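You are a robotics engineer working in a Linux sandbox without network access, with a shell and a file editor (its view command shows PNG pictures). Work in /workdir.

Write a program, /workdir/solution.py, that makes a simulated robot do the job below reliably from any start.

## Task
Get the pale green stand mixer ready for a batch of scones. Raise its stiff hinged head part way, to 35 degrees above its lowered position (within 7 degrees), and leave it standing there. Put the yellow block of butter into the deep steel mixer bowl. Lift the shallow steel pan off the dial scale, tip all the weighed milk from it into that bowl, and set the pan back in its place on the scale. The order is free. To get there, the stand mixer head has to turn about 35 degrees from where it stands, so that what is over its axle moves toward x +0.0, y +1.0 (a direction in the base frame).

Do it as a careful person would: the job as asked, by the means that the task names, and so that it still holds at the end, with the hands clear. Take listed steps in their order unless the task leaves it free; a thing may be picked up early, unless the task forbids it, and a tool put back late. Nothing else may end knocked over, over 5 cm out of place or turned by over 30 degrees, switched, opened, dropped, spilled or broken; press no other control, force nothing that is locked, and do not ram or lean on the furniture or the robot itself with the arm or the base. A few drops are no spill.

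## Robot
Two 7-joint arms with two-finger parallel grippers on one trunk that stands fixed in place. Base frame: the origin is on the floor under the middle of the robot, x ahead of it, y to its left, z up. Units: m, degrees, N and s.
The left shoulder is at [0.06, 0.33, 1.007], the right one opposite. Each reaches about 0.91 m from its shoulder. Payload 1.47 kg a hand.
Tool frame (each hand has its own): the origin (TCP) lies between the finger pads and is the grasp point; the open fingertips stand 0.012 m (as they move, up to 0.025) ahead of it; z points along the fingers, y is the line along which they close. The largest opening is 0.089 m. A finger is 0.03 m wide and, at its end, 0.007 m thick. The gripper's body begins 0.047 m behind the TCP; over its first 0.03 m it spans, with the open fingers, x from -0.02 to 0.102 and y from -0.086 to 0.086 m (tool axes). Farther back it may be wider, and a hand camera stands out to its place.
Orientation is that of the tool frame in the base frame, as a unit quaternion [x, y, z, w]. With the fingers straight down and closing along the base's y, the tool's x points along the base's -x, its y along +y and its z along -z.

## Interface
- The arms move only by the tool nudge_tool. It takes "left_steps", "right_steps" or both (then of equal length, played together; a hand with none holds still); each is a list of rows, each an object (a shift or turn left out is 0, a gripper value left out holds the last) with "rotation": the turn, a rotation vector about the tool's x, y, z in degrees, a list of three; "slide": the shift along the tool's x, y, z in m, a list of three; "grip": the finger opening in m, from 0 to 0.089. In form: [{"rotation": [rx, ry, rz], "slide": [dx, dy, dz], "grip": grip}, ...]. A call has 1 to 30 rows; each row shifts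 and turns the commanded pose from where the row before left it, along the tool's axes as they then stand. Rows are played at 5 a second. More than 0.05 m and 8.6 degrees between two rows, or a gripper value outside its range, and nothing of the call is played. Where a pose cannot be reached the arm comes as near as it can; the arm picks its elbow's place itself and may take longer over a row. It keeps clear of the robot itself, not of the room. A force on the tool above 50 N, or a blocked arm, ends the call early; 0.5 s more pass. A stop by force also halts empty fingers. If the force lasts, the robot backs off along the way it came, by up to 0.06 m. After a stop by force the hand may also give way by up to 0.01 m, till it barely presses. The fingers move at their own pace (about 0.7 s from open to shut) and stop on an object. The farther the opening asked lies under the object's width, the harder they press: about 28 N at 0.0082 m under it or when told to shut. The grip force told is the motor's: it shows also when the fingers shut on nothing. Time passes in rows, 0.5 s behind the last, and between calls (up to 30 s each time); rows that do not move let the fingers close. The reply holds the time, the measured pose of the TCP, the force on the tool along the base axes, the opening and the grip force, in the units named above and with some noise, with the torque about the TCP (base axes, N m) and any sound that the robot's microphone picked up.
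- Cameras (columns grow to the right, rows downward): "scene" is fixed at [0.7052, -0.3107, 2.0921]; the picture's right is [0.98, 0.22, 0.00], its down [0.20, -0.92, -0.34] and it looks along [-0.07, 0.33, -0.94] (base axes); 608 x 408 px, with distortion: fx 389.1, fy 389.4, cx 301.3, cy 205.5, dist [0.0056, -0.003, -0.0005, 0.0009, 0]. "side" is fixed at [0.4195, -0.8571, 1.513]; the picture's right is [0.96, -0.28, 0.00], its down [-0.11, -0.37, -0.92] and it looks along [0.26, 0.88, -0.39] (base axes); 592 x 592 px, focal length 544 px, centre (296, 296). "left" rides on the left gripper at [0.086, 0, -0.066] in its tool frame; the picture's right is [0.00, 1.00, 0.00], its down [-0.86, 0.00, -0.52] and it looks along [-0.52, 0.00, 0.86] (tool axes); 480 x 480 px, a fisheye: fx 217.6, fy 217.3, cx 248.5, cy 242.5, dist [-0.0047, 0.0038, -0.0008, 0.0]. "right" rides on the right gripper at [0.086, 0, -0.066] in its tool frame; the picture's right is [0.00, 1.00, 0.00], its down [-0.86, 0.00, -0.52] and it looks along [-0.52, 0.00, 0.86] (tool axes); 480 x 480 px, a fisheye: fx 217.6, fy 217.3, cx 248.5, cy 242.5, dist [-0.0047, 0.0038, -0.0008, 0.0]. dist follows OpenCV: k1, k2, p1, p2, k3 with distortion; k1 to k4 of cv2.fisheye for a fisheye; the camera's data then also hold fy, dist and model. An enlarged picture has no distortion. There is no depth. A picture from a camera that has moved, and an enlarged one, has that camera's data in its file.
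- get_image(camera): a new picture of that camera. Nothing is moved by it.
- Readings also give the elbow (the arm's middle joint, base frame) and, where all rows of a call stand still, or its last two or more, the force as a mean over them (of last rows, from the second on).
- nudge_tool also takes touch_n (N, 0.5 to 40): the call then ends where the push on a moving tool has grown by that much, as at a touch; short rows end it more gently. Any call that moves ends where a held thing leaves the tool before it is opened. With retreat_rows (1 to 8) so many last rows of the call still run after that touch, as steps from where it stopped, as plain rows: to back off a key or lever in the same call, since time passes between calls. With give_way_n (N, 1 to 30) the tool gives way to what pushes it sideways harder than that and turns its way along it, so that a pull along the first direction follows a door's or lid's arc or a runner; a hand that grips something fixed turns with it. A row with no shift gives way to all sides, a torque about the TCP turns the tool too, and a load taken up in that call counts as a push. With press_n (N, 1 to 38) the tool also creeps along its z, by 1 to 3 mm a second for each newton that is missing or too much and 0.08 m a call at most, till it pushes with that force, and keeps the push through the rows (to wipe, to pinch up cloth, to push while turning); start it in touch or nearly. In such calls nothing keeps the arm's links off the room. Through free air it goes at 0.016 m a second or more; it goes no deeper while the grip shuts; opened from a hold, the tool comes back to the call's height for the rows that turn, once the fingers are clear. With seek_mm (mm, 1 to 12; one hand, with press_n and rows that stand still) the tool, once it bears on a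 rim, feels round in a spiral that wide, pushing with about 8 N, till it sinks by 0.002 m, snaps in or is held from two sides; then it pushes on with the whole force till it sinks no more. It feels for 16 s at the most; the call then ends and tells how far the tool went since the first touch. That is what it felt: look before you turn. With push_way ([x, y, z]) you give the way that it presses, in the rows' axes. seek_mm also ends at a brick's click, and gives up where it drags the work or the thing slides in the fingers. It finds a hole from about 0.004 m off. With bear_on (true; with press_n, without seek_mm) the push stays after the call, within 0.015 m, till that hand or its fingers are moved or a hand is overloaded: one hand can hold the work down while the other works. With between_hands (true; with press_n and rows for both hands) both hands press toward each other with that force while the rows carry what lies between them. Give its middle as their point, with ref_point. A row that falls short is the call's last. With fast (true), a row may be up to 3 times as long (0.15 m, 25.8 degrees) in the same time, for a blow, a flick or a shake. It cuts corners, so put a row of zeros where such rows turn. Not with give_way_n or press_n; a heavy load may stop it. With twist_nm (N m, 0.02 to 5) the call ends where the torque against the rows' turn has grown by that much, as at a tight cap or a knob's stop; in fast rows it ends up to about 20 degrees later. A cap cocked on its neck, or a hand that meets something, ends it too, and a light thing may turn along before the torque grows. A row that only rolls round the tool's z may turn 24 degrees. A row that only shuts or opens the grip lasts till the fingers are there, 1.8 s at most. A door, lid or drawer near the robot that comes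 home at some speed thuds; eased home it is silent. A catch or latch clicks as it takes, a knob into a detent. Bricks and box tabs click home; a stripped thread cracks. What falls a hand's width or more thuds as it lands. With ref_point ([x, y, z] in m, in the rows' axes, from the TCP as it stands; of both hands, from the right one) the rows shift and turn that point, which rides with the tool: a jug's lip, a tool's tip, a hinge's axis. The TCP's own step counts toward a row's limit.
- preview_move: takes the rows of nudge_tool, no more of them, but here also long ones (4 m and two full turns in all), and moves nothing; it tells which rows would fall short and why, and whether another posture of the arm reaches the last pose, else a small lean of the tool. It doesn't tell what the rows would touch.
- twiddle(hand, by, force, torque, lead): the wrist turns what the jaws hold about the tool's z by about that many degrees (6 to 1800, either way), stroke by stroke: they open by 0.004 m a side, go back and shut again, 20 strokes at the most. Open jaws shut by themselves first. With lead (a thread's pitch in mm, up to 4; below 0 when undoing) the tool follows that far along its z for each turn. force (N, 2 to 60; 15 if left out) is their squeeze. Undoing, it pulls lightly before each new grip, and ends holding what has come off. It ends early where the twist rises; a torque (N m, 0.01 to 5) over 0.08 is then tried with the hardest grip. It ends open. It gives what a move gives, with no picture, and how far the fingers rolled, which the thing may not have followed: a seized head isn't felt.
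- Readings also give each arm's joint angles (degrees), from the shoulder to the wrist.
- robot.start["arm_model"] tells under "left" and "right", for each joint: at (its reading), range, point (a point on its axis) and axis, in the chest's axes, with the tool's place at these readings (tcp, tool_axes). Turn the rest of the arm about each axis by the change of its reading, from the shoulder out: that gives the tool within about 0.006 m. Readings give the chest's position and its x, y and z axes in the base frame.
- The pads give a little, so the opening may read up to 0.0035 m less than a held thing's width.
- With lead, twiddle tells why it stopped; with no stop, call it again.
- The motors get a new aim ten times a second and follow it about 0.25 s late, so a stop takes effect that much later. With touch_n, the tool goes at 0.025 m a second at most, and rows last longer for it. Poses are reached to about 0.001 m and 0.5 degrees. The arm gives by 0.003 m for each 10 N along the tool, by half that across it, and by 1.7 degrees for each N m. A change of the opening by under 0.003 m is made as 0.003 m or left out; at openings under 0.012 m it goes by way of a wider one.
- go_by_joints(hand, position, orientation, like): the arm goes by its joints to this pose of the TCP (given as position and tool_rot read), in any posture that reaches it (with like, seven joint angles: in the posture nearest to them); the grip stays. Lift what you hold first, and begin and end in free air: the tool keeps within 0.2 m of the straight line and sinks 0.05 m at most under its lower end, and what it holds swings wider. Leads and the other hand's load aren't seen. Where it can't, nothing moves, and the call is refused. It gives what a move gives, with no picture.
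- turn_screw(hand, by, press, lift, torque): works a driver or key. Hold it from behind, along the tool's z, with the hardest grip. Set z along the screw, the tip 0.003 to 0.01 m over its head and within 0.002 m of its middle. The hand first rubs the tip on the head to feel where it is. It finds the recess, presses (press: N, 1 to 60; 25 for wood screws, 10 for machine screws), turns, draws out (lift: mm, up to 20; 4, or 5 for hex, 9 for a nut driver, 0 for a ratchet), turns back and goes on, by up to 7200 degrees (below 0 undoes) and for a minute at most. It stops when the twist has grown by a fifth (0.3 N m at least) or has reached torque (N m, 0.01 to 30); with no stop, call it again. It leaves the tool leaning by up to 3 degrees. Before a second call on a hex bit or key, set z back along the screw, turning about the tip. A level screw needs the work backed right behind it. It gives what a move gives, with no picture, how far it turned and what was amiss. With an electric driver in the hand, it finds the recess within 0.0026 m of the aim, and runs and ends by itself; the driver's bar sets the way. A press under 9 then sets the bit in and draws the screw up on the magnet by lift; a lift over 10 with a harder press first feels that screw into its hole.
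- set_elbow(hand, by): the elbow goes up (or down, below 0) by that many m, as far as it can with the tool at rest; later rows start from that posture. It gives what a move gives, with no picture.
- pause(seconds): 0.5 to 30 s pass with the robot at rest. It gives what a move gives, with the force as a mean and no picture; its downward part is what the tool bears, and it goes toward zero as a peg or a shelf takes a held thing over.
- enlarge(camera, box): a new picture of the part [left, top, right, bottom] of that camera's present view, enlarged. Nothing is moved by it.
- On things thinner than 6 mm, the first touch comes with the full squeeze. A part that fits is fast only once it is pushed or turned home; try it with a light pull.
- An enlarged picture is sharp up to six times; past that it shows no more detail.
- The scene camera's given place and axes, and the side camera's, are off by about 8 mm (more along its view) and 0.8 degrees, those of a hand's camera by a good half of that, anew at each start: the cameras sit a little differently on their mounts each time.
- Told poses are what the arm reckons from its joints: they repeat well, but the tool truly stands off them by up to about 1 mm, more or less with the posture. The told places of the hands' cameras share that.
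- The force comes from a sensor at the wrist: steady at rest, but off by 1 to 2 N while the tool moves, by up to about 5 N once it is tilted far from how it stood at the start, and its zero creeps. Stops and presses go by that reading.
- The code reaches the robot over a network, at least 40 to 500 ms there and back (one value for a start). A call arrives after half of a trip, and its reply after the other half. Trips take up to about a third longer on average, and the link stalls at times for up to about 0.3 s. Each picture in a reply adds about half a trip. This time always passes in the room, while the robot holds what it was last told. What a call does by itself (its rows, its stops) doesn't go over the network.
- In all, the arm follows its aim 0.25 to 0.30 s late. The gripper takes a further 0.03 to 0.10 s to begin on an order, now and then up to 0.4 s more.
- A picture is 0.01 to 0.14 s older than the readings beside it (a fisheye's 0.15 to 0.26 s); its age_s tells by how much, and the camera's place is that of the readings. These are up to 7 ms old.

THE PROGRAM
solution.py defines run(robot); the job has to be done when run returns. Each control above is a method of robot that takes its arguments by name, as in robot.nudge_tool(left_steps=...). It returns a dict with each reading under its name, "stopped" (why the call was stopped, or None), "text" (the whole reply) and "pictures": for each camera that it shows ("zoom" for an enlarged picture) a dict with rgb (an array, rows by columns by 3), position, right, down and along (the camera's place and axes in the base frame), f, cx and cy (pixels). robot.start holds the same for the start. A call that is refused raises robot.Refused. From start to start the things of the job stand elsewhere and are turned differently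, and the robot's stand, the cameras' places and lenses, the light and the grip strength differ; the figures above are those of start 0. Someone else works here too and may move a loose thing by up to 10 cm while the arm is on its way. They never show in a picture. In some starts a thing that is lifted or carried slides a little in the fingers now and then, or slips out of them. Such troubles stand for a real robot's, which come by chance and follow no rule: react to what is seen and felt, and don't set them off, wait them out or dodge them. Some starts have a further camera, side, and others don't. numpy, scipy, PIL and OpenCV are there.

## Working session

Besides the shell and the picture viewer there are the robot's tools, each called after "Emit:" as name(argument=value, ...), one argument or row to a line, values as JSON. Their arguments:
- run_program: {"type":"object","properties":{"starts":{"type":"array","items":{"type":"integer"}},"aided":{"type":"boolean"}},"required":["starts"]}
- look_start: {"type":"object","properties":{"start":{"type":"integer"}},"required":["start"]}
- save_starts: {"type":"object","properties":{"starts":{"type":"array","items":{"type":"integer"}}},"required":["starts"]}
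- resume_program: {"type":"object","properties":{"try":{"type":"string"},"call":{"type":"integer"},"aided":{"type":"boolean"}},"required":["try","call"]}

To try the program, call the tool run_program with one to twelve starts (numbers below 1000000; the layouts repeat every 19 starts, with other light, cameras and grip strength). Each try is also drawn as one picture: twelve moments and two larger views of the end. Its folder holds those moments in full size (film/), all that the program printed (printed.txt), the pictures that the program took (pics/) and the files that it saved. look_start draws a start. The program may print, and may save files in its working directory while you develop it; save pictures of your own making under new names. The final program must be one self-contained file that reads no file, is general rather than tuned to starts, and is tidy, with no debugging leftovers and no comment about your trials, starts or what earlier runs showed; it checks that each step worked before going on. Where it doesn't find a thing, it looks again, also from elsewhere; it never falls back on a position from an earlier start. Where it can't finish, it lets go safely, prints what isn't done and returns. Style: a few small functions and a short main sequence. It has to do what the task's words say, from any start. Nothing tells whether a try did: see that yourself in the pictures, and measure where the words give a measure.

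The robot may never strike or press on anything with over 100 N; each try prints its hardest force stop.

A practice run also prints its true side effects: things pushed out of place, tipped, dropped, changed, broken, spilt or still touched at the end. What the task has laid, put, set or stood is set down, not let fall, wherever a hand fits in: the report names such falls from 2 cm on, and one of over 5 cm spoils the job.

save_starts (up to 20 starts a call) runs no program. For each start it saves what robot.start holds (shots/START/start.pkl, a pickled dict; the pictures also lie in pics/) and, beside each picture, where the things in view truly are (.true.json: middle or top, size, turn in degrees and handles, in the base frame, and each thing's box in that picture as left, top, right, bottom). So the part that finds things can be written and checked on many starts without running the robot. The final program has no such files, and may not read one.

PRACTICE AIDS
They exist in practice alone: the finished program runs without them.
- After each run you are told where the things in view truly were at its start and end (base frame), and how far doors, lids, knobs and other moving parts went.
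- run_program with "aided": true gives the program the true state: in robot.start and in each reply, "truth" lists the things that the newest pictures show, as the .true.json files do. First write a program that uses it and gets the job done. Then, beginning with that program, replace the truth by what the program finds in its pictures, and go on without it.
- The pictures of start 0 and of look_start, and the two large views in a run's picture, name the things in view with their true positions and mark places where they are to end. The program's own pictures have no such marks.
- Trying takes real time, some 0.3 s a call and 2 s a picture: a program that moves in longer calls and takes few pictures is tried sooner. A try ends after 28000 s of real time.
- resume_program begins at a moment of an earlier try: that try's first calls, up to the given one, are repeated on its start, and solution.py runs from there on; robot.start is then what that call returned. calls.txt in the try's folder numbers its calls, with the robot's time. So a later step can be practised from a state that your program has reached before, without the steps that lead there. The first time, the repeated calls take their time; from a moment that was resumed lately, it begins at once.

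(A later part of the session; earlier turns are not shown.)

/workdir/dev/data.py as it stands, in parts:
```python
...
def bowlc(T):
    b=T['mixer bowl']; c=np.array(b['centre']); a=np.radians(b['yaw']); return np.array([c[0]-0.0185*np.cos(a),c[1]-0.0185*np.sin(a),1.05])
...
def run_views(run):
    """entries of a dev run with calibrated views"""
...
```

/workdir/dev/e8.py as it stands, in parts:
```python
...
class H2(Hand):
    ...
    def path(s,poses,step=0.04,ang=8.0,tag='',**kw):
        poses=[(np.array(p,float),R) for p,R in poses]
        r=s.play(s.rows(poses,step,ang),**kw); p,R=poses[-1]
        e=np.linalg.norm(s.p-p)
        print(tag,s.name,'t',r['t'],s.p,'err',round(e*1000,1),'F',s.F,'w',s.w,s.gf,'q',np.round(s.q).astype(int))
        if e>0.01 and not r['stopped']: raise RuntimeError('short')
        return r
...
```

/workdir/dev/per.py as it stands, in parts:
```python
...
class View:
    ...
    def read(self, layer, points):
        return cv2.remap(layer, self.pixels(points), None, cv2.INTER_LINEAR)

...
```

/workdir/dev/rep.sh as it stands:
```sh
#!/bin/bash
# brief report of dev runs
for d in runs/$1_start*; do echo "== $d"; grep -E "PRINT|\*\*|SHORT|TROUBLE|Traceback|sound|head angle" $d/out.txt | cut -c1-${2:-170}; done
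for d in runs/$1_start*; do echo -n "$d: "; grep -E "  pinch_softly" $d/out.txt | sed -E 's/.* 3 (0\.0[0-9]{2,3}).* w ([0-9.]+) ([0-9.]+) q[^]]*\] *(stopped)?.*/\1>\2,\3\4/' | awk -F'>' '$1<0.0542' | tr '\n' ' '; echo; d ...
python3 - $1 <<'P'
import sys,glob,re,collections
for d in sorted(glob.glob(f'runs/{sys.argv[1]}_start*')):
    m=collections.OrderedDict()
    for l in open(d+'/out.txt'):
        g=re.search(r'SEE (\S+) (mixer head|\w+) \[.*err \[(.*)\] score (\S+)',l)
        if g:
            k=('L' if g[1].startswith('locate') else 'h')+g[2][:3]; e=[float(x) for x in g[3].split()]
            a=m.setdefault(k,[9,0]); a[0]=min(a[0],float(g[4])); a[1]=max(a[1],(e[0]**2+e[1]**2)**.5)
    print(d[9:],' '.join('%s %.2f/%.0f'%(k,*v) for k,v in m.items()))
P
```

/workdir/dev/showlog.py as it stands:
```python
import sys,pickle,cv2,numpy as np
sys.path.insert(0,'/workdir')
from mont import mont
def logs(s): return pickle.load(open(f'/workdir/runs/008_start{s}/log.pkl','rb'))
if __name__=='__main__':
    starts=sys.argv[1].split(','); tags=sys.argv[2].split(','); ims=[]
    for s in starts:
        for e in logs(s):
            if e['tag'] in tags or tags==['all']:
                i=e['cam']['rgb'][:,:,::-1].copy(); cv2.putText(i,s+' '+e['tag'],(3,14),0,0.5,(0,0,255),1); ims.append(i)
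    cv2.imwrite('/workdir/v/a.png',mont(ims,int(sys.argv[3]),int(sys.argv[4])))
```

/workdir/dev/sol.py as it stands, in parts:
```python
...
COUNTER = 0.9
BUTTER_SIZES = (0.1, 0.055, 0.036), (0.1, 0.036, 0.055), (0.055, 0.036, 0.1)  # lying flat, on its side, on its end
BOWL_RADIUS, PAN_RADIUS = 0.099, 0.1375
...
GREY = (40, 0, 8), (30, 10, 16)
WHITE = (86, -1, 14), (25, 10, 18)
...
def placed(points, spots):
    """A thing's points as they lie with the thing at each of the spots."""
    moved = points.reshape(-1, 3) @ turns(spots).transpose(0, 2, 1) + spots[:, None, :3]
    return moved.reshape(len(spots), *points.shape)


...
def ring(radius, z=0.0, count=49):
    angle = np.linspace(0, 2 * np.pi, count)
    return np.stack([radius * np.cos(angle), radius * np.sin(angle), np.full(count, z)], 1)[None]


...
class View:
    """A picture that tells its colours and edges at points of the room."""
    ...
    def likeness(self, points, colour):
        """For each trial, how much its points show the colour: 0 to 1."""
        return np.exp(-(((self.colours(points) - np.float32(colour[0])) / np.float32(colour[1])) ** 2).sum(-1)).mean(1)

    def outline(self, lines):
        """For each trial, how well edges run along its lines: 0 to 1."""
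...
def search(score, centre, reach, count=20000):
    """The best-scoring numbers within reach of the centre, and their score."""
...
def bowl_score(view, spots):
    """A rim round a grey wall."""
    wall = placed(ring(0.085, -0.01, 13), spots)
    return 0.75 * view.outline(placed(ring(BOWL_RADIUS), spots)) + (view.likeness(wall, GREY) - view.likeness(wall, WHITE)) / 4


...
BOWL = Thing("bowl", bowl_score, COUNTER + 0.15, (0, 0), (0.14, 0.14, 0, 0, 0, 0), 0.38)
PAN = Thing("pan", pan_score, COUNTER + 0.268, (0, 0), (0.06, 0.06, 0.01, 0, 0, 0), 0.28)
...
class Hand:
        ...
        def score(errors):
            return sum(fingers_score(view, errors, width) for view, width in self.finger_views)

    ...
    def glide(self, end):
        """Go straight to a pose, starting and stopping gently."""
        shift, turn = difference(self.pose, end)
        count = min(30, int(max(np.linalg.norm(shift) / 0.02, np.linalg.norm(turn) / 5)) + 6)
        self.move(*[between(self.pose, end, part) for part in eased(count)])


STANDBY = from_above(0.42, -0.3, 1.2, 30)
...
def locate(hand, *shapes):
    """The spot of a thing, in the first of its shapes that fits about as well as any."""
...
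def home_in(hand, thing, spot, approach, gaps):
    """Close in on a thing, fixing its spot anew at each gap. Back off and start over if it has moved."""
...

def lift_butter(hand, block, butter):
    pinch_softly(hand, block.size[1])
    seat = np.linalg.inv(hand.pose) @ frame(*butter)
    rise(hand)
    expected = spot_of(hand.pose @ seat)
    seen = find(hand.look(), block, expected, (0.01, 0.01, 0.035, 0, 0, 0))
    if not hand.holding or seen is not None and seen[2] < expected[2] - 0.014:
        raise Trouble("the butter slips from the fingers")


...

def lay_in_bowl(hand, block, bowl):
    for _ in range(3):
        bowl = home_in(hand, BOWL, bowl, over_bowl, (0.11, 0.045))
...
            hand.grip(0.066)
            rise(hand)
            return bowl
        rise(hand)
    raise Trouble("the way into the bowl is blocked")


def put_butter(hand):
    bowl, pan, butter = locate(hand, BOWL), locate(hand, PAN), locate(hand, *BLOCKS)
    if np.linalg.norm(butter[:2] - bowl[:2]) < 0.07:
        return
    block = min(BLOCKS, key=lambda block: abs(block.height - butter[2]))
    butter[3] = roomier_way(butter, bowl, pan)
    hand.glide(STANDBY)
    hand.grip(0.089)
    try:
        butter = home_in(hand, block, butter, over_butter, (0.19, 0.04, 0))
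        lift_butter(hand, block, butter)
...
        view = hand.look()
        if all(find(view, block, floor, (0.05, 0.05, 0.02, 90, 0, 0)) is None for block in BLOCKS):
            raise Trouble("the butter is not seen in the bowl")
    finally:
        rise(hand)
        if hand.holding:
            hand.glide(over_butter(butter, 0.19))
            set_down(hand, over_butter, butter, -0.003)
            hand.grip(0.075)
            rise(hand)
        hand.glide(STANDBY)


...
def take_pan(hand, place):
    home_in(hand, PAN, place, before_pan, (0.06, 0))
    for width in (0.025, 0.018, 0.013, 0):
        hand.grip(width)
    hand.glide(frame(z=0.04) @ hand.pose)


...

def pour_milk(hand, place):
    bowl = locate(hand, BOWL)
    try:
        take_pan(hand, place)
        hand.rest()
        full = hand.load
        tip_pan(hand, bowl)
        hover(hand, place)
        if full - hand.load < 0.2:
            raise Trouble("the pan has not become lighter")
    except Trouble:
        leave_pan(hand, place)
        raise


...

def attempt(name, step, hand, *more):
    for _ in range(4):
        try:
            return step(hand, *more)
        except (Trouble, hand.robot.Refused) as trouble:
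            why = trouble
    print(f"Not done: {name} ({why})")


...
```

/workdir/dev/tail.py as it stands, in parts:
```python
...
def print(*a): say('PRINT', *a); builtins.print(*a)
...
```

```bash
cd /workdir; d=$(ls -d runs/*_start28 | tail -1); echo $d; cut -c1-165 $d/out.txt | sed -E 's/ q \[[^]]*\]//' | grep -E "SEE.*butter \[|EXP|TROUBLE|PRINT|\*\*|set_down|pinch.* w 0.03[0-5]" | head -30
```

```text
runs/031_start28
 188.8 SEE scan<locate<put_butter butter [  0.571  -0.275   0.918 -28.241   0.      0.   ] err [ 1.7 -9.3 -9.   0.8] score 0.49
 188.8 SEE scan<locate<put_butter butter [  0.567  -0.279   0.927 -26.228   0.      0.   ] err [ -2.3 -13.5   0.5   2.8] score 0.79
 188.8 SEE scan<locate<put_butter butter [  0.585  -0.278   0.95  -25.037   0.      0.   ] err [ 16.3 -12.4  23.    4. ] score 0.39
 199.8 SEE find<home_in<put_butter butter [  0.57   -0.267   0.927 -29.361   0.      0.   ] err [ 0.9 -0.6  0.5 -0.4] score 0.65
 208.0 SEE find<home_in<put_butter butter [  0.571  -0.267   0.927 -29.42    0.      0.   ] err [ 2.4 -0.6  0.5 -0.4] score 0.55
 211.8 SEE find<home_in<put_butter butter [  0.571  -0.266   0.927 -29.388   0.      0.   ] err [ 2.1  0.2  0.5 -0.4] score 0.50
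 217.5    pinch_softly<lift_butter<put_butter 3 0.0351 at [0.5628, -0.2617, 0.9364] F [-0.2, -0.6, 0.2] w 0.0352 1.6   
 218.7    pinch_softly<lift_butter<put_butter 3 0.032 at [0.5628, -0.2617, 0.9366] F [-0.1, -0.2, 0.4] w 0.0339 7.1   
 224.3 SEE find<lift_butter<put_butter butter [  0.571  -0.265   1.135 -29.389   0.164  -0.28 ] err [ 0.9  0.5 -1.8  0.6] score 0.58
 240.8    set_down<lay_in_bowl<put_butter 7  at [0.5047, -0.065, 0.9715] F [0.3, 0.0, -2.2] w 0.0339 6.8 stopped in row 6 (right hand): 
 246.7 SEE find<put_butter butter [ 0.517 -0.049  0.95  35.238  0.     0.   ] err [-2.   6.9  6.1  2.2] score 0.41
```

```bash
cd /workdir; cat dev/sol.py dev/tail.py > solution.py; sed -i "s/'L' if g\[1\].startswith('locate')/'L' if 'locate' in g[1]/" dev/rep.sh
```

```text
(no output)
```

Emit:
run_program(
  starts=[100,101,102,103,104,105,106,107,108,109,110,111],
  aided=true,
)

```text
start 100: the program ran to its end; ended at 254 s after 113 calls; force stops 0; side effects: none; picture: runs/032_start100/film.png
truly, at the start (base frame, m): stand mixer head middle [0.544, 0.33, 1.186], turned to -0.0 degrees (shut 0.0, open 50.0); butter middle [0.492, -0.323, 0.918], turned 10.0 degrees; mixer bowl middle [0.583, -0.061, 0.975], turned 88.0 degrees; scale pan middle [0.872, -0.038, 1.147], turned -180.0 degrees; stand mixer speed dial middle [0.617, 0.405, 1.189], turned to 0.0 degrees (shut 0.0, open 120.0); stand mixer beater middle [0.545, 0.25, 1.032], turned to 0.0 degrees (shut 0.0, open 180.0); stand mixer middle [0.545, 0.32, 1.013], turned 0.0 degrees
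truly, at the end (base frame, m): stand mixer head middle [0.543, 0.384, 1.248], turned to 35.0 degrees (shut 0.0, open 50.0); butter middle [0.572, -0.085, 0.937], turned 24.0 degrees; mixer bowl middle [0.583, -0.061, 0.975], turned 88.0 degrees; scale pan middle [0.869, -0.04, 1.147], turned 179.0 degrees; stand mixer beater middle [0.544, 0.229, 1.168], turned to 0.0 degrees (shut 0.0, open 180.0); stand mixer speed dial middle [0.616, 0.446, 1.208], turned to 0.0 degrees (shut 0.0, open 120.0); stand mixer middle [0.545, 0.32, 1.013], turned 0.0 degrees
truly, parts that move: stand mixer head turns from 0 (shut) to 50 (open) degrees: -0 at the start, -0 to 35 on the way, 35 at the end; stand mixer speed dial turns from 0 (shut) to 120 (open) degrees: 0 at the start, 0 to 0 on the way, 0 at the end; stand mixer beater turns from 0 (shut) to 180 (open) degrees: 0 at the start, 0 to 0 on the way, 0 at the end; dial scale needle turns from -60 (shut) to 380 (open) degrees: 9 at the start, -16 to 10.3 on the way, -0 at the end; dial scale cradle slides from -2 (shut) to 16 (open) mm: 0.4 at the start, -0.7 to 0.4 on the way, -0 at the end

start 101: the program ran to its end; ended at 270 s after 138 calls; force stops 0; side effects: none; picture: runs/032_start101/film.png
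truly, at the start (base frame, m): stand mixer head middle [0.544, 0.33, 1.186], turned to -0.0 degrees (shut 0.0, open 50.0); butter middle [0.661, -0.29, 0.918], turned 147.0 degrees; mixer bowl middle [0.562, -0.07, 0.975], turned 1.0 degrees; scale pan middle [0.872, -0.038, 1.147], turned -180.0 degrees; stand mixer speed dial middle [0.617, 0.405, 1.189], turned to 0.0 degrees (shut 0.0, open 120.0); stand mixer beater middle [0.545, 0.25, 1.032], turned to 0.0 degrees (shut 0.0, open 180.0); stand mixer middle [0.545, 0.32, 1.013], turned 0.0 degrees
truly, at the end (base frame, m): stand mixer head middle [0.543, 0.384, 1.248], turned to 35.0 degrees (shut 0.0, open 50.0); butter middle [0.534, -0.074, 0.937], turned -151.0 degrees; mixer bowl middle [0.562, -0.07, 0.975], turned 1.0 degrees; scale pan middle [0.87, -0.04, 1.147], turned 179.0 degrees; stand mixer beater middle [0.544, 0.229, 1.168], turned to 0.0 degrees (shut 0.0, open 180.0); stand mixer speed dial middle [0.616, 0.446, 1.208], turned to 0.0 degrees (shut 0.0, open 120.0); stand mixer middle [0.545, 0.32, 1.013], turned 0.0 degrees
truly, parts that move: stand mixer head turns from 0 (shut) to 50 (open) degrees: -0 at the start, -0 to 35 on the way, 35 at the end; stand mixer speed dial turns from 0 (shut) to 120 (open) degrees: 0 at the start, 0 to 0 on the way, 0 at the end; stand mixer beater turns from 0 (shut) to 180 (open) degrees: 0 at the start, 0 to 0 on the way, 0 at the end; dial scale needle turns from -60 (shut) to 380 (open) degrees: 9 at the start, -15.9 to 13.7 on the way, 0 at the end; dial scale cradle slides from -2 (shut) to 16 (open) mm: 0.4 at the start, -0.7 to 0.6 on the way, 0 at the end

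start 102: the program ran to its end; ended at 218 s after 104 calls; force stops 0; side effects: none; picture: runs/032_start102/film.png
truly, at the start (base frame, m): stand mixer head middle [0.544, 0.38, 1.186], turned to -0.0 degrees (shut 0.0, open 50.0); butter middle [0.445, -0.27, 0.918], turned 70.0 degrees; mixer bowl middle [0.534, -0.013, 0.975], turned 8.0 degrees; scale pan middle [0.872, 0.012, 1.147], turned -180.0 degrees; stand mixer beater middle [0.545, 0.3, 1.032], turned to 0.0 degrees (shut 0.0, open 180.0); stand mixer speed dial middle [0.617, 0.455, 1.189], turned to 0.0 degrees (shut 0.0, open 120.0); stand mixer middle [0.545, 0.37, 1.013], turned 0.0 degrees
truly, at the end (base frame, m): stand mixer head middle [0.543, 0.432, 1.246], turned to 33.8 degrees (shut 0.0, open 50.0); butter middle [0.507, -0.022, 0.94], turned 34.0 degrees; mixer bowl middle [0.534, -0.013, 0.975], turned 9.0 degrees; scale pan middle [0.876, 0.014, 1.147], turned 179.0 degrees; stand mixer beater middle [0.544, 0.279, 1.163], turned to 0.0 degrees (shut 0.0, open 180.0); stand mixer speed dial middle [0.616, 0.494, 1.207], turned to 0.0 degrees (shut 0.0, open 120.0); stand mixer middle [0.545, 0.37, 1.013], turned 0.0 degrees
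truly, parts that move: stand mixer head turns from 0 (shut) to 50 (open) degrees: -0 at the start, -0 to 33.8 on the way, 33.8 at the end; stand mixer beater turns from 0 (shut) to 180 (open) degrees: 0 at the start, 0 to 0 on the way, 0 at the end; stand mixer speed dial turns from 0 (shut) to 120 (open) degrees: 0 at the start, 0 to 0 on the way, 0 at the end; dial scale needle turns from -60 (shut) to 380 (open) degrees: 9 at the start, -16 to 9 on the way, 0 at the end; dial scale cradle slides from -2 (shut) to 16 (open) mm: 0.4 at the start, -0.7 to 0.4 on the way, 0 at the end

start 103: the program ran to its end; ended at 268 s after 120 calls; force stops 0; side effects: none; picture: runs/032_start103/film.png
truly, at the start (base frame, m): stand mixer head middle [0.544, 0.28, 1.186], turned to -0.0 degrees (shut 0.0, open 50.0); butter middle [0.718, -0.283, 0.918], turned -101.0 degrees; mixer bowl middle [0.524, -0.136, 0.975], turned 87.0 degrees; scale pan middle [0.872, -0.088, 1.147], turned -180.0 degrees; stand mixer speed dial middle [0.617, 0.355, 1.189], turned to 0.0 degrees (shut 0.0, open 120.0); stand mixer beater middle [0.545, 0.2, 1.032], turned to 0.0 degrees (shut 0.0, open 180.0); stand mixer middle [0.545, 0.27, 1.013], turned 0.0 degrees
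truly, at the end (base frame, m): stand mixer head middle [0.543, 0.333, 1.247], turned to 34.3 degrees (shut 0.0, open 50.0); butter middle [0.511, -0.159, 0.938], turned 21.0 degrees; mixer bowl middle [0.524, -0.136, 0.975], turned 87.0 degrees; scale pan middle [0.87, -0.089, 1.147], turned 180.0 degrees; stand mixer beater middle [0.544, 0.179, 1.165], turned to 0.0 degrees (shut 0.0, open 180.0); stand mixer speed dial middle [0.616, 0.395, 1.208], turned to 0.0 degrees (shut 0.0, open 120.0); stand mixer middle [0.545, 0.27, 1.013], turned 0.0 degrees
truly, parts that move: stand mixer head turns from 0 (shut) to 50 (open) degrees: -0 at the start, -0 to 34.3 on the way, 34.3 at the end; stand mixer speed dial turns from 0 (shut) to 120 (open) degrees: 0 at the start, 0 to 0 on the way, 0 at the end; stand mixer beater turns from 0 (shut) to 180 (open) degrees: 0 at the start, 0 to 0 on the way, 0 at the end; dial scale needle turns from -60 (shut) to 380 (open) degrees: 9 at the start, -16 to 9 on the way, 0 at the end; dial scale cradle slides from -2 (shut) to 16 (open) mm: 0.4 at the start, -0.7 to 0.4 on the way, 0 at the end

start 104: the program ran to its end; ended at 239 s after 112 calls; force stops 0; side effects: none; picture: runs/032_start104/film.png
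truly, at the start (base frame, m): stand mixer head middle [0.544, 0.33, 1.186], turned to -0.0 degrees (shut 0.0, open 50.0); butter middle [0.571, -0.317, 0.918], turned 83.0 degrees; mixer bowl middle [0.539, -0.064, 0.975], turned -46.0 degrees; scale pan middle [0.872, -0.038, 1.147], turned -180.0 degrees; stand mixer speed dial middle [0.617, 0.405, 1.189], turned to 0.0 degrees (shut 0.0, open 120.0); stand mixer beater middle [0.545, 0.25, 1.032], turned to 0.0 degrees (shut 0.0, open 180.0); stand mixer middle [0.545, 0.32, 1.013], turned 0.0 degrees
truly, at the end (base frame, m): stand mixer head middle [0.543, 0.383, 1.247], turned to 34.5 degrees (shut 0.0, open 50.0); butter middle [0.517, -0.055, 0.94], turned 31.0 degrees; mixer bowl middle [0.539, -0.064, 0.975], turned -46.0 degrees; scale pan middle [0.871, -0.037, 1.147], turned -180.0 degrees; stand mixer beater middle [0.544, 0.229, 1.166], turned to 0.0 degrees (shut 0.0, open 180.0); stand mixer speed dial middle [0.616, 0.445, 1.208], turned to 0.0 degrees (shut 0.0, open 120.0); stand mixer middle [0.545, 0.32, 1.013], turned 0.0 degrees
truly, parts that move: stand mixer head turns from 0 (shut) to 50 (open) degrees: -0 at the start, -0 to 34.5 on the way, 34.5 at the end; stand mixer speed dial turns from 0 (shut) to 120 (open) degrees: 0 at the start, 0 to 0 on the way, 0 at the end; stand mixer beater turns from 0 (shut) to 180 (open) degrees: 0 at the start, 0 to 0 on the way, 0 at the end; dial scale needle turns from -60 (shut) to 380 (open) degrees: 9 at the start, -16 to 13.1 on the way, -0 at the end; dial scale cradle slides from -2 (shut) to 16 (open) mm: 0.4 at the start, -0.7 to 0.5 on the way, -0 at the end

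start 105: the program ran to its end; ended at 243 s after 108 calls; force stops 0; side effects: none; picture: runs/032_start105/film.png
truly, at the start (base frame, m): stand mixer head middle [0.544, 0.33, 1.186], turned to -0.0 degrees (shut 0.0, open 50.0); butter middle [0.58, -0.283, 0.918], turned -138.0 degrees; mixer bowl middle [0.517, -0.044, 0.975], turned 168.0 degrees; scale pan middle [0.872, -0.038, 1.147], turned -180.0 degrees; stand mixer speed dial middle [0.617, 0.405, 1.189], turned to 0.0 degrees (shut 0.0, open 120.0); stand mixer beater middle [0.545, 0.25, 1.032], turned to 0.0 degrees (shut 0.0, open 180.0); stand mixer middle [0.545, 0.32, 1.013], turned 0.0 degrees
truly, at the end (base frame, m): stand mixer head middle [0.543, 0.384, 1.248], turned to 35.1 degrees (shut 0.0, open 50.0); butter middle [0.526, -0.054, 0.937], turned -148.0 degrees; mixer bowl middle [0.517, -0.044, 0.975], turned 168.0 degrees; scale pan middle [0.869, -0.039, 1.147], turned 180.0 degrees; stand mixer beater middle [0.544, 0.229, 1.168], turned to 0.0 degrees (shut 0.0, open 180.0); stand mixer speed dial middle [0.616, 0.446, 1.208], turned to 0.0 degrees (shut 0.0, open 120.0); stand mixer middle [0.545, 0.32, 1.013], turned 0.0 degrees
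truly, parts that move: stand mixer head turns from 0 (shut) to 50 (open) degrees: -0 at the start, -0 to 35.1 on the way, 35.1 at the end; stand mixer speed dial turns from 0 (shut) to 120 (open) degrees: 0 at the start, 0 to 0 on the way, 0 at the end; stand mixer beater turns from 0 (shut) to 180 (open) degrees: 0 at the start, 0 to 0 on the way, 0 at the end; dial scale needle turns from -60 (shut) to 380 (open) degrees: 9 at the start, -16 to 12.6 on the way, -0 at the end; dial scale cradle slides from -2 (shut) to 16 (open) mm: 0.4 at the start, -0.7 to 0.5 on the way, -0 at the end

start 106: the program ran to its end; ended at 218 s after 103 calls; force stops 0; side effects: none; picture: runs/032_start106/film.png
truly, at the start (base frame, m): stand mixer head middle [0.831, 0.344, 1.186], turned to -0.0 degrees (shut 0.0, open 50.0); butter middle [0.356, -0.104, 0.918], turned -78.0 degrees; mixer bowl middle [0.538, 0.063, 0.975], turned -91.0 degrees; scale pan middle [0.802, -0.148, 1.147], turned 135.0 degrees
truly, at the end (base frame, m): stand mixer head middle [0.867, 0.382, 1.247], turned to 34.6 degrees (shut 0.0, open 50.0); butter middle [0.53, 0.074, 0.937], turned -137.0 degrees; mixer bowl middle [0.538, 0.063, 0.975], turned -91.0 degrees; scale pan middle [0.803, -0.147, 1.147], turned 133.0 degrees; dial scale cradle middle [0.802, -0.148, 1.12], slid to 0.0 (shut -0.002, open 0.016); stand mixer beater middle [0.759, 0.273, 1.166], turned to 0.0 degrees (shut 0.0, open 180.0)
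truly, parts that move: stand mixer head turns from 0 (shut) to 50 (open) degrees: -0 at the start, -0 to 34.6 on the way, 34.6 at the end; stand mixer beater turns from 0 (shut) to 180 (open) degrees: 0 at the start, 0 to 0 on the way, 0 at the end; stand mixer speed dial turns from 0 (shut) to 120 (open) degrees: 0 at the start, 0 to 0 on the way, 0 at the end; dial scale needle turns from -60 (shut) to 380 (open) degrees: 9 at the start, -15.9 to 16.8 on the way, 0 at the end; dial scale cradle slides from -2 (shut) to 16 (open) mm: 0.4 at the start, -0.7 to 0.7 on the way, 0 at the end; first aid box door turns from 0 (shut) to 110 (open) degrees: 0 at the start, 0 to 0 on the way, 0 at the end

start 107: the program ran to its end; ended at 241 s after 116 calls; force stops 0; side effects: none; picture: runs/032_start107/film.png
truly, at the start (base frame, m): stand mixer head middle [0.544, 0.28, 1.186], turned to -0.0 degrees (shut 0.0, open 50.0); butter middle [0.559, -0.328, 0.918], turned 72.0 degrees; mixer bowl middle [0.535, -0.055, 0.975], turned -176.0 degrees; scale pan middle [0.872, -0.088, 1.147], turned -180.0 degrees; stand mixer speed dial middle [0.617, 0.355, 1.189], turned to 0.0 degrees (shut 0.0, open 120.0); stand mixer beater middle [0.545, 0.2, 1.032], turned to 0.0 degrees (shut 0.0, open 180.0); stand mixer middle [0.545, 0.27, 1.013], turned 0.0 degrees
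truly, at the end (base frame, m): stand mixer head middle [0.543, 0.332, 1.247], turned to 34.2 degrees (shut 0.0, open 50.0); butter middle [0.543, -0.059, 0.937], turned 29.0 degrees; mixer bowl middle [0.535, -0.055, 0.975], turned -176.0 degrees; scale pan middle [0.874, -0.087, 1.147], turned 179.0 degrees; stand mixer beater middle [0.544, 0.179, 1.165], turned to 0.0 degrees (shut 0.0, open 180.0); stand mixer speed dial middle [0.616, 0.395, 1.208], turned to 0.0 degrees (shut 0.0, open 120.0); stand mixer middle [0.545, 0.27, 1.013], turned 0.0 degrees
truly, parts that move: stand mixer head turns from 0 (shut) to 50 (open) degrees: -0 at the start, -0 to 34.2 on the way, 34.2 at the end; stand mixer speed dial turns from 0 (shut) to 120 (open) degrees: 0 at the start, 0 to 0 on the way, 0 at the end; stand mixer beater turns from 0 (shut) to 180 (open) degrees: 0 at the start, 0 to 0 on the way, 0 at the end; dial scale needle turns from -60 (shut) to 380 (open) degrees: 9 at the start, -16 to 16.1 on the way, 0 at the end; dial scale cradle slides from -2 (shut) to 16 (open) mm: 0.4 at the start, -0.7 to 0.7 on the way, 0 at the end

start 108: the program ran to its end; ended at 262 s after 113 calls; force stops 0; side effects: none; picture: runs/032_start108/film.png
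truly, at the start (base frame, m): stand mixer head middle [0.544, 0.33, 1.186], turned to -0.0 degrees (shut 0.0, open 50.0); butter middle [0.454, -0.29, 0.918], turned -150.0 degrees; mixer bowl middle [0.553, -0.081, 0.975], turned -102.0 degrees; scale pan middle [0.872, -0.038, 1.147], turned -180.0 degrees; stand mixer speed dial middle [0.617, 0.405, 1.189], turned to 0.0 degrees (shut 0.0, open 120.0); stand mixer beater middle [0.545, 0.25, 1.032], turned to 0.0 degrees (shut 0.0, open 180.0); stand mixer middle [0.545, 0.32, 1.013], turned 0.0 degrees
truly, at the end (base frame, m): stand mixer head middle [0.543, 0.384, 1.248], turned to 34.8 degrees (shut 0.0, open 50.0); butter middle [0.547, -0.068, 0.937], turned -152.0 degrees; mixer bowl middle [0.553, -0.081, 0.975], turned -103.0 degrees; scale pan middle [0.869, -0.038, 1.147], turned -180.0 degrees; stand mixer beater middle [0.544, 0.229, 1.167], turned to 0.0 degrees (shut 0.0, open 180.0); stand mixer speed dial middle [0.616, 0.446, 1.208], turned to 0.0 degrees (shut 0.0, open 120.0); stand mixer middle [0.545, 0.32, 1.013], turned 0.0 degrees
truly, parts that move: stand mixer head turns from 0 (shut) to 50 (open) degrees: -0 at the start, -0 to 34.8 on the way, 34.8 at the end; stand mixer speed dial turns from 0 (shut) to 120 (open) degrees: 0 at the start, 0 to 0 on the way, 0 at the end; stand mixer beater turns from 0 (shut) to 180 (open) degrees: 0 at the start, 0 to 0 on the way, 0 at the end; dial scale needle turns from -60 (shut) to 380 (open) degrees: 9 at the start, -16 to 9 on the way, -0 at the end; dial scale cradle slides from -2 (shut) to 16 (open) mm: 0.4 at the start, -0.7 to 0.4 on the way, -0 at the end

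start 109: the program ran to its end; ended at 221 s after 109 calls; force stops 0; side effects: none; picture: runs/032_start109/film.png
truly, at the start (base frame, m): stand mixer head middle [0.544, 0.33, 1.186], turned to -0.0 degrees (shut 0.0, open 50.0); butter middle [0.456, -0.321, 0.918], turned -115.0 degrees; mixer bowl middle [0.501, -0.064, 0.975], turned -3.0 degrees; scale pan middle [0.872, -0.038, 1.147], turned -180.0 degrees; stand mixer speed dial middle [0.617, 0.405, 1.189], turned to 0.0 degrees (shut 0.0, open 120.0); stand mixer beater middle [0.545, 0.25, 1.032], turned to 0.0 degrees (shut 0.0, open 180.0); stand mixer middle [0.545, 0.32, 1.013], turned 0.0 degrees
truly, at the end (base frame, m): stand mixer head middle [0.543, 0.383, 1.247], turned to 34.4 degrees (shut 0.0, open 50.0); butter middle [0.474, -0.069, 0.937], turned -148.0 degrees; mixer bowl middle [0.501, -0.064, 0.975], turned -3.0 degrees; scale pan middle [0.871, -0.039, 1.147], turned 180.0 degrees; stand mixer beater middle [0.544, 0.229, 1.165], turned to 0.0 degrees (shut 0.0, open 180.0); stand mixer speed dial middle [0.616, 0.445, 1.208], turned to 0.0 degrees (shut 0.0, open 120.0); stand mixer middle [0.545, 0.32, 1.013], turned 0.0 degrees
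truly, parts that move: stand mixer head turns from 0 (shut) to 50 (open) degrees: -0 at the start, -0 to 34.4 on the way, 34.4 at the end; stand mixer speed dial turns from 0 (shut) to 120 (open) degrees: 0 at the start, 0 to 0 on the way, 0 at the end; stand mixer beater turns from 0 (shut) to 180 (open) degrees: 0 at the start, 0 to 0 on the way, 0 at the end; dial scale needle turns from -60 (shut) to 380 (open) degrees: 9 at the start, -15.9 to 9 on the way, 0 at the end; dial scale cradle slides from -2 (shut) to 16 (open) mm: 0.4 at the start, -0.7 to 0.4 on the way, 0 at the end

start 110: the program ran to its end; ended at 232 s after 112 calls; force stops 0; side effects: none; picture: runs/032_start110/film.png
truly, at the start (base frame, m): stand mixer head middle [0.544, 0.28, 1.186], turned to -0.0 degrees (shut 0.0, open 50.0); butter middle [0.516, -0.324, 0.918], turned -132.0 degrees; mixer bowl middle [0.537, -0.08, 0.975], turned -41.0 degrees; scale pan middle [0.872, -0.088, 1.147], turned -180.0 degrees; stand mixer speed dial middle [0.617, 0.355, 1.189], turned to 0.0 degrees (shut 0.0, open 120.0); stand mixer beater middle [0.545, 0.2, 1.032], turned to 0.0 degrees (shut 0.0, open 180.0); stand mixer middle [0.545, 0.27, 1.013], turned 0.0 degrees
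truly, at the end (base frame, m): stand mixer head middle [0.543, 0.333, 1.247], turned to 34.6 degrees (shut 0.0, open 50.0); butter middle [0.513, -0.072, 0.937], turned -151.0 degrees; mixer bowl middle [0.537, -0.08, 0.975], turned -41.0 degrees; scale pan middle [0.873, -0.088, 1.147], turned 180.0 degrees; stand mixer beater middle [0.544, 0.179, 1.166], turned to 0.0 degrees (shut 0.0, open 180.0); stand mixer speed dial middle [0.616, 0.395, 1.208], turned to 0.0 degrees (shut 0.0, open 120.0); stand mixer middle [0.545, 0.27, 1.013], turned 0.0 degrees
truly, parts that move: stand mixer head turns from 0 (shut) to 50 (open) degrees: -0 at the start, -0 to 34.6 on the way, 34.6 at the end; stand mixer speed dial turns from 0 (shut) to 120 (open) degrees: 0 at the start, 0 to 0 on the way, 0 at the end; stand mixer beater turns from 0 (shut) to 180 (open) degrees: 0 at the start, 0 to 0 on the way, 0 at the end; dial scale needle turns from -60 (shut) to 380 (open) degrees: 9 at the start, -16 to 14 on the way, 0 at the end; dial scale cradle slides from -2 (shut) to 16 (open) mm: 0.4 at the start, -0.7 to 0.6 on the way, 0 at the end

start 111: the program ran to its end; ended at 276 s after 138 calls; force stops 0; side effects: none; picture: runs/032_start111/film.png
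truly, at the start (base frame, m): stand mixer head middle [0.544, 0.33, 1.186], turned to -0.0 degrees (shut 0.0, open 50.0); butter middle [0.467, -0.291, 0.918], turned -34.0 degrees; mixer bowl middle [0.536, -0.091, 0.975], turned 176.0 degrees; scale pan middle [0.872, -0.038, 1.147], turned -180.0 degrees; stand mixer speed dial middle [0.617, 0.405, 1.189], turned to 0.0 degrees (shut 0.0, open 120.0); stand mixer beater middle [0.545, 0.25, 1.032], turned to 0.0 degrees (shut 0.0, open 180.0); stand mixer middle [0.545, 0.32, 1.013], turned 0.0 degrees
truly, at the end (base frame, m): stand mixer head middle [0.543, 0.383, 1.247], turned to 34.5 degrees (shut 0.0, open 50.0); butter middle [0.544, -0.096, 0.937], turned 25.0 degrees; mixer bowl middle [0.536, -0.091, 0.975], turned 176.0 degrees; scale pan middle [0.871, -0.039, 1.147], turned -180.0 degrees; stand mixer beater middle [0.544, 0.229, 1.166], turned to 0.0 degrees (shut 0.0, open 180.0); stand mixer speed dial middle [0.616, 0.445, 1.208], turned to 0.0 degrees (shut 0.0, open 120.0); stand mixer middle [0.545, 0.32, 1.013], turned 0.0 degrees
truly, parts that move: stand mixer head turns from 0 (shut) to 50 (open) degrees: -0 at the start, -0 to 34.5 on the way, 34.5 at the end; stand mixer speed dial turns from 0 (shut) to 120 (open) degrees: 0 at the start, 0 to 0 on the way, 0 at the end; stand mixer beater turns from 0 (shut) to 180 (open) degrees: 0 at the start, 0 to 0 on the way, 0 at the end; dial scale needle turns from -60 (shut) to 380 (open) degrees: 9 at the start, -16 to 11.4 on the way, 0 at the end; dial scale cradle slides from -2 (shut) to 16 (open) mm: 0.4 at the start, -0.7 to 0.5 on the way, 0 at the end
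```

```bash
cd /workdir; n=$(ls runs | tail -1 | cut -c1-3); dev/rep.sh $n 150 | grep -v "head angle"
```

```text
== runs/032_start100
 131.5   ** butter in hand [ 0.009 -0.     0.009] -> [ 0.011 -0.     0.013] yaw 25.0 tilt 13 tcp [ 0.561 -0.091  0.957]
== runs/032_start101
  87.8 TROUBLE rise<lift_butter<put_butter stopped in row 9 (right hand): the held thing left the tool; the commanded pose is now the measured one
 135.9   ** butter in hand [0.009 0.001 0.009] -> [0.009 0.    0.013] yaw -153.0 tilt 1 tcp [ 0.542 -0.078  1.16 ]
== runs/032_start102
 186.7   ** scale pan in hand [0.    0.088 0.098] -> [0.004 0.092 0.098] yaw -163.0 tilt 3 tcp [ 0.392 -0.222  1.195]
== runs/032_start103
 139.2   ** butter in hand [0.009 0.    0.01 ] -> [0.013 0.    0.014] yaw 21.0 tilt 16 tcp [ 0.499 -0.164  0.957]
== runs/032_start104
== runs/032_start105
 128.9   ** butter in hand [0.008 0.    0.01 ] -> [0.012 0.001 0.013] yaw -150.0 tilt 16 tcp [ 0.515 -0.06   0.956]
== runs/032_start106
 155.7   ** scale pan in hand [-0.003  0.087  0.098] -> [-0.007  0.082  0.101] yaw 131.0 tilt 4 tcp [ 0.675 -0.177  1.2  ]
 177.3   ** scale pan in hand [-0.006  0.086  0.102] -> [0.006 0.093 0.098] yaw 168.0 tilt 62 tcp [ 0.425 -0.     1.264]
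== runs/032_start107
 194.4   ** scale pan in hand [0.001 0.082 0.098] -> [0.003 0.087 0.099] yaw -165.0 tilt 9 tcp [ 0.427 -0.261  1.139]
== runs/032_start108
== runs/032_start109
 109.5   ** butter in hand [0.01  0.    0.009] -> [ 0.014 -0.     0.012] yaw -148.0 tilt 16 tcp [ 0.463 -0.077  0.949]
== runs/032_start110
 117.7   ** butter in hand [0.008 0.    0.009] -> [ 0.01  -0.     0.012] yaw -151.0 tilt 13 tcp [ 0.503 -0.078  0.956]
 210.5   ** scale pan in hand [-0.001  0.083  0.097] -> [-0.001  0.089  0.098] yaw 180.0 tilt 3 tcp [ 0.747 -0.115  1.196]
== runs/032_start111
  97.2 TROUBLE rise<lift_butter<put_butter stopped in row 9 (right hand): the held thing left the tool; the commanded pose is now the measured one
 161.8   ** butter in hand [0.008 0.    0.009] -> [0.011 0.    0.017] yaw 25.0 tilt 16 tcp [ 0.533 -0.104  0.96 ]
runs/032_start100: 0.0541>0.0545,0.9 0.0510>0.0528,4.6 
runs/032_start101: 0.0541>0.0544,1.1 0.0510>0.0525,4.9 0.0541>0.0544,0.8 0.0510>0.0525,5.0 
runs/032_start102: 0.0541>0.0542,1.6 0.0510>0.0527,4.6 
runs/032_start103: 0.0541>0.0544,1.3 0.0510>0.0527,4.9 
runs/032_start104: 0.0541>0.0544,0.9 0.0510>0.0524,5.4 
runs/032_start105: 0.0541>0.0545,1.1 0.0510>0.0524,5.3 
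runs/032_start106: 0.0541>0.0543,0.8 0.0510>0.0525,5.5 
runs/032_start107: 0.0541>0.0545,0.6 0.0510>0.0523,5.0 
runs/032_start108: 0.0541>0.0545,1.5 0.0510>0.0525,5.1 
runs/032_start109: 0.0541>0.0543,1.5 0.0510>0.0521,5.8 
runs/032_start110: 0.0541>0.0544,1.1 0.0510>0.0527,4.8 
runs/032_start111: 0.0541>0.0543,0.9 0.0510>0.0524,4.9 0.0541>0.054,1.2 0.0510>0.0529,4.3 
start100 Lmix 0.41/14 hhan 0.69/4 Lbow 0.38/310 Lpan 0.52/6 Lbut 0.26/638 hbut 0.50/5 hbow 0.52/5 hpan 0.48/3
start101 Lmix 0.72/13 hhan 0.67/6 Lbow 0.39/321 Lpan 0.64/13 Lbut 0.42/49 hbut 0.53/3 hbow 0.52/4 hpan 0.45/4
start102 Lmix 0.63/5 hhan 0.67/3 Lbow 0.51/11 Lpan 0.64/5 Lbut 0.45/21 hbut 0.53/2 hbow 0.54/3 hpan 0.41/4
start103 Lmix 0.50/4 hhan 0.66/3 Lbow 0.39/21 Lpan 0.67/15 Lbut 0.47/27 hbut 0.53/5 hbow 0.51/7 hpan 0.44/6
start104 Lmix 0.73/14 hhan 0.67/3 Lbow 0.39/305 Lpan 0.66/12 Lbut 0.58/29 hbut 0.51/5 hbow 0.51/7 hpan 0.45/5
start105 Lmix 0.45/13 hhan 0.67/5 Lbow 0.50/8 Lpan 0.64/5 Lbut 0.56/12 hbut 0.39/5 hbow 0.54/5 hpan 0.44/3
start106 Lmix 0.77/4 hhan 0.69/3 Lbow 0.67/9 Lpan 0.71/4 Lbut 0.52/13 hbut 0.57/4 hbow 0.47/3 hpan 0.53/4
start107 Lmix 0.67/13 hhan 0.67/4 Lbow 0.61/15 Lpan 0.59/11 Lbut 0.55/34 hbut 0.45/6 hbow 0.51/4 hpan 0.46/4
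start108 Lmix 0.41/28 hhan 0.67/3 Lbow 0.40/281 Lpan 0.71/4 Lbut 0.53/26 hbut 0.42/2 hbow 0.52/1 hpan 0.44/4
start109 Lmix 0.72/14 hhan 0.66/5 Lbow 0.42/622 Lpan 0.66/6 Lbut 0.53/18 hbut 0.61/3 hbow 0.52/3 hpan 0.47/4
start110 Lmix 0.66/16 hhan 0.65/5 Lbow 0.39/250 Lpan 0.50/5 Lbut 0.57/15 hbut 0.55/2 hbow 0.53/3 hpan 0.45/4
start111 Lmix 0.71/15 hhan 0.68/3 Lbow 0.40/319 Lpan 0.62/12 Lbut 0.45/21 hbut 0.54/2 hbow 0.50/3 hpan 0.44/4
```

```bash
cd /workdir; grep -H -E "locate.* bowl \[" runs/032*/out.txt runs/026*/out.txt | awk '{print}' | sed -E 's/runs.//; s/.out.txt//; s/ +0\. +0\. +0\. +\]/]/; s/SEE (scan<)?locate<//' | awk '$NF<0.53' | cut -c1-130; grep -H -E "locate.* (mixer head|pan) \[" runs/032*/out.txt | sed -E 's/runs.//; s/.out.txt//; s/ +0\. +0\. +\]/]/; s/SEE (scan<)?locate<//' | awk '$NF<0.56' | cut -c1-140
```

```text
032_start100: 158.8 pour_milk bowl [0.531 0.226 1.05] err [-51.8 306.    0.    0. ] score 0.38
032_start101: 179.9 pour_milk bowl [0.623 0.241 1.05] err [ 79.6 310.9   0.    0. ] score 0.39
032_start101: 187.3 pour_milk bowl [ 0.562 -0.067  1.05] err [18.5  3.6  0.   0. ] score 0.47
032_start102: 138.0 pour_milk bowl [ 0.522 -0.015  1.05] err [6.  1.3 0.  0. ] score 0.51
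032_start103: 169.7 pour_milk bowl [ 0.522 -0.133  1.05] err [-0.8 21.1  0.   0. ] score 0.39
032_start104: 146.0 pour_milk bowl [0.627 0.237 1.05] err [100.9 287.4   0.    0. ] score 0.39
032_start105: 157.2 pour_milk bowl [ 0.538 -0.055  1.05] err [ 3.  -7.3  0.   0. ] score 0.50
032_start108: 162.1 pour_milk bowl [0.527 0.216 1.05] err [-30.4 278.9   0.    0. ] score 0.40
032_start109: 134.3 pour_milk bowl [0.654 0.535 1.05] err [171.7 598.1   0.    0. ] score 0.42
032_start110: 143.5 pour_milk bowl [0.62  0.162 1.05] err [ 96.9 230.    0.    0. ] score 0.39
032_start111: 187.1 pour_milk bowl [0.584 0.226 1.05] err [ 29.6 317.8   0.    0. ] score 0.40
026_start1: 136.4 pour_milk bowl [ 0.526 -0.095  1.05] err [ 2.7 -7.6  0.   0. ] score 0.50
026_start28: 227.7 pour_milk bowl [0.535 0.2   1.05] err [ 11.3 251.8   0.    0. ] score 0.42
026_start31: 145.0 pour_milk bowl [ 0.546 -0.05   1.05] err [-7.5  3.7  0.   0. ] score 0.50
026_start32: 139.0 pour_milk bowl [ 0.565 -0.062  1.05] err [8.3 0.8 0.  0. ] score 0.48
026_start46: 140.1 pour_milk bowl [0.318 0.288 1.05] err [-205.5  442.8    0.     0. ] score 0.36
026_start9: 154.2 pour_milk bowl [0.618 0.233 1.05] err [ 92.3 284.2   0.    0. ] score 0.41
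032_start100:   0.0 raise_head mixer head [ 0.54   0.168  1.187 90.158] err [-4.  13.7 -1.   0.2] score 0.41
032_start100:   5.6 raise_head mixer head [ 0.54   0.162  1.187 89.985] err [-3.8  7.9 -1.  -0. ] score 0.41
032_start100:  61.8 put_butter pan [ 0.874 -0.032  1.168  0.] err [2.3 5.8 0.  0. ] score 0.52
032_start100: 142.9 find_place pan [ 0.874 -0.032  1.168  0.] err [2.1 5.8 0.  0. ] score 0.53
032_start103:   0.0 raise_head mixer head [ 0.541  0.102  1.187 90.243] err [-3.3 -1.9 -1.   0.2] score 0.50
032_start103:   5.8 raise_head mixer head [ 0.543  0.103  1.187 90.825] err [-1.3 -1.2 -1.   0.8] score 0.50
032_start105:   0.0 raise_head mixer head [ 0.544  0.141  1.187 90.886] err [  0.4 -12.8  -1.    0.9] score 0.45
032_start105:   5.9 raise_head mixer head [ 0.544  0.141  1.187 90.829] err [  0.4 -12.9  -1.    0.8] score 0.46
032_start108:   0.0 raise_head mixer head [ 0.547  0.132  1.187 90.785] err [  2.9 -22.3  -1.    0.8] score 0.43
032_start108:   5.7 raise_head mixer head [ 0.547  0.126  1.187 90.917] err [  3.3 -28.2  -1.    0.9] score 0.41
032_start110:  52.9 put_butter pan [ 0.876 -0.09   1.168  0.] err [ 4.3 -1.9  0.   0. ] score 0.50
032_start110: 128.5 find_place pan [ 0.876 -0.09   1.168  0.] err [ 4.4 -1.8  0.   0. ] score 0.50
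```

```bash
cd /workdir; grep -H -E "\*\* (mixer bowl|scale pan|stand mixer) world" runs/0*/out.txt | cut -c1-170 | head; cat > dev/t24.py <<'P'
from data import *
np.set_printoptions(precision=1)
for d in sorted(glob.glob('/workdir/runs/032_start*'))+sorted(glob.glob('/workdir/runs/026_start*')):
    run=os.path.basename(d); o=[]
    for e in run_views(run):
        if e['tag'].startswith('grip_on_pan<hover<pour'):
            v=View(e['cam'],e['err']); c=np.r_[bowlc(e['truth']),0,0,0]
            x,sc=search(partial(BOWL.score,v),c,BOWL.reach)
            f=search(lambda t:BOWL.score(v,t)-(np.linalg.norm(t[:,:2]-c[:2],axis=1)<.03),c,BOWL.reach)[1]
            print(run,((x-c)[:2]*1e3),'%.2f false %.2f'%(sc,f),end=' | ')
P
cd dev; python3 t24.py
```

```text
032_start100 [-0.4 -0.6] 0.32 false 0.31 | 032_start101 [-69.8  -9.8] 0.32 false 0.32 | 032_start102 [-3.4  1.7] 0.40 false 0.35 | 032_start103 [ 1.2 -1.7] 0.46 false 0.34 | 032_start104 [ 3.5 -4.1] 0.32 false 0.27 | 032_start105 [-0.  -0.8] 0.32 false 0.30 | 032_start106 [-0.4 -3. ] 0.36 false 0.27 | 032_start107 [-71.9 -11.7] 0.32 false 0.32 | 032_start108 [-2.   0.8] 0.45 false 0.32 | 032_start109 [-0.3 -3.7] 0.46 false 0.39 | 032_start110 [-1. -4.] 0.51 false 0.31 | 032_start111 [-1.9 -1.2] 0.31 false 0.31 | 026_start1 [-50.3 -12.1] 0.31 false 0.31 | 026_start11 [ 4.7 -1.1] 0.49 false 0.30 | 026_start28 [ 3.3 -2. ] 0.32 false 0.31 | 026_start31 [-67.9  -3.2] 0.33 false 0.33 | 026_start32 [-42.3 -13.6] 0.30 false 0.30 | 026_start46 [-1.9 -0.9] 0.44 false 0.34 | 026_start76 [-57.1  -7.7] 0.32 false 0.32 | 026_start9 [-44.   67.4] 0.35 false 0.35 | 
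```

```bash
cd /workdir; python3 - <<'P'
s=open('dev/sol.py').read()
def rep(a,b):
    global s
    assert s.count(a)==1,(s.count(a),a); s=s.replace(a,b)
rep('''def pour_milk(hand, place):
    bowl = locate(hand, BOWL)
''','''def pour_milk(hand, place):
    hand.glide(STANDBY)
    bowl = locate(hand, BOWL)
''')
rep("home_in(hand, PAN, place, before_pan, (0.06, 0))","home_in(hand, PAN, place, before_pan, (0.1, 0.06, 0))")
rep('''    return 0.75 * view.outline(placed(ring(BOWL_RADIUS), spots)) + (view.likeness(wall, GREY) - view.likeness(wall, WHITE)) / 4
''','''    grey = view.likeness(wall, GREY) - view.likeness(wall, WHITE)
    return 0.75 * view.outline(placed(ring(BOWL_RADIUS), spots)) + grey / 4
''')
rep('''    if not hand.holding or seen is not None and seen[2] < expected[2] - 0.014:''','''    if not hand.holding or (seen is not None and seen[2] < expected[2] - 0.014):''')
rep('''def lift_butter(hand, block, butter):
''','''def lift_butter(hand, block, butter):
    """Pinch the butter, lift it and see that it has not sagged toward the fingertips."""
''')
rep('''def lay_in_bowl(hand, block, bowl):
''','''def lay_in_bowl(hand, block, bowl):
    """Let go only where the butter is borne deep in the bowl."""
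''')
rep('''def put_butter(hand):
''','''def put_butter(hand):
    """Move the butter into the bowl; if that fails, set it back on the counter."""
''')
rep('''def attempt(name, step, hand, *more):
''','''def attempt(name, step, hand, *more):
    """Try a step a few times, and say so if it does not work out."""
''')
rep('''BUTTER_SIZES = (0.1, 0.055, 0.036), (0.1, 0.036, 0.055), (0.055, 0.036, 0.1)  # lying flat, on its side, on its end''','''BUTTER_SIZES = (0.1, 0.055, 0.036), (0.1, 0.036, 0.055), (0.055, 0.036, 0.1)  # flat, on its side, on its end''')
open('dev/sol.py','w').write(s)
P
awk 'length>120{print FILENAME": "FNR": "length}' dev/sol.py; python3 -m pyflakes dev/sol.py 2>&1 | head; python3 - <<'P'
import ast,re
s=open('/workdir/dev/sol.py').read(); t=ast.parse(s)
names=[n.name for n in ast.walk(t) if isinstance(n,(ast.FunctionDef,ast.ClassDef))]+[x.id for n in t.body if isinstance(n,ast.Assign) for tt in n.targets for x in ast.walk(tt) if isinstance(x,ast.Name)]
print([n for n in names if len(re.findall(r'\b'+n+r'\b',s))<2])
P
sed -n '462,520p' dev/sol.py
```

```text
python3.13: No module named pyflakes
[]
        width = hand.width + hand.squeeze / 1600  # butter gives about 1 mm for 1.6 N
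    raise Trouble("the fingers do not find the butter")


def lift_butter(hand, block, butter):
    """Pinch the butter, lift it and see that it has not sagged toward the fingertips."""
    pinch_softly(hand, block.size[1])
    seat = np.linalg.inv(hand.pose) @ frame(*butter)
    rise(hand)
    expected = spot_of(hand.pose @ seat)
    seen = find(hand.look(), block, expected, (0.01, 0.01, 0.035, 0, 0, 0))
    if not hand.holding or (seen is not None and seen[2] < expected[2] - 0.014):
        raise Trouble("the butter slips from the fingers")


def set_down(hand, approach, spot, lowest):
    """Lower what the hand holds until it is borne, and tell at which gap."""
    level = approach(spot, 0)[2, 3]
    hand.move(*[approach(spot, gap) for gap in np.linspace(hand.pose[2, 3] - level, lowest, 8)[1:]], touch_n=3)
    return hand.pose[2, 3] - level


def lay_in_bowl(hand, block, bowl):
    """Let go only where the butter is borne deep in the bowl."""
    for _ in range(3):
        bowl = home_in(hand, BOWL, bowl, over_bowl, (0.11, 0.045))
        if set_down(hand, over_bowl, bowl, -0.12) < block.size[2] / 2 - 0.078:
            hand.grip(0.066)
            rise(hand)
            return bowl
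        rise(hand)
    raise Trouble("the way into the bowl is blocked")


def put_butter(hand):
    """Move the butter into the bowl; if that fails, set it back on the counter."""
    bowl, pan, butter = locate(hand, BOWL), locate(hand, PAN), locate(hand, *BLOCKS)
    if np.linalg.norm(butter[:2] - bowl[:2]) < 0.07:
        return
    block = min(BLOCKS, key=lambda block: abs(block.height - butter[2]))
    butter[3] = roomier_way(butter, bowl, pan)
    hand.glide(STANDBY)
    hand.grip(0.089)
    try:
        butter = home_in(hand, block, butter, over_butter, (0.19, 0.04, 0))
        lift_butter(hand, block, butter)
        floor = lay_in_bowl(hand, block, bowl) - [0, 0, 0.11, 0, 0, 0]
        view = hand.look()
        if all(find(view, block, floor, (0.05, 0.05, 0.02, 90, 0, 0)) is None for block in BLOCKS):
            raise Trouble("the butter is not seen in the bowl")
    finally:
        rise(hand)
        if hand.holding:
            hand.glide(over_butter(butter, 0.19))
            set_down(hand, over_butter, butter, -0.003)
            hand.grip(0.075)
            rise(hand)
        hand.glide(STANDBY)
```

```bash
cd /workdir; cp dev/sol.py solution.py; cp dev/sol.py dev/sol_final1.py; grep -nE "truth|open\(|pickle|start[ _]?[0-9]" solution.py
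```

```text
(no output)
```

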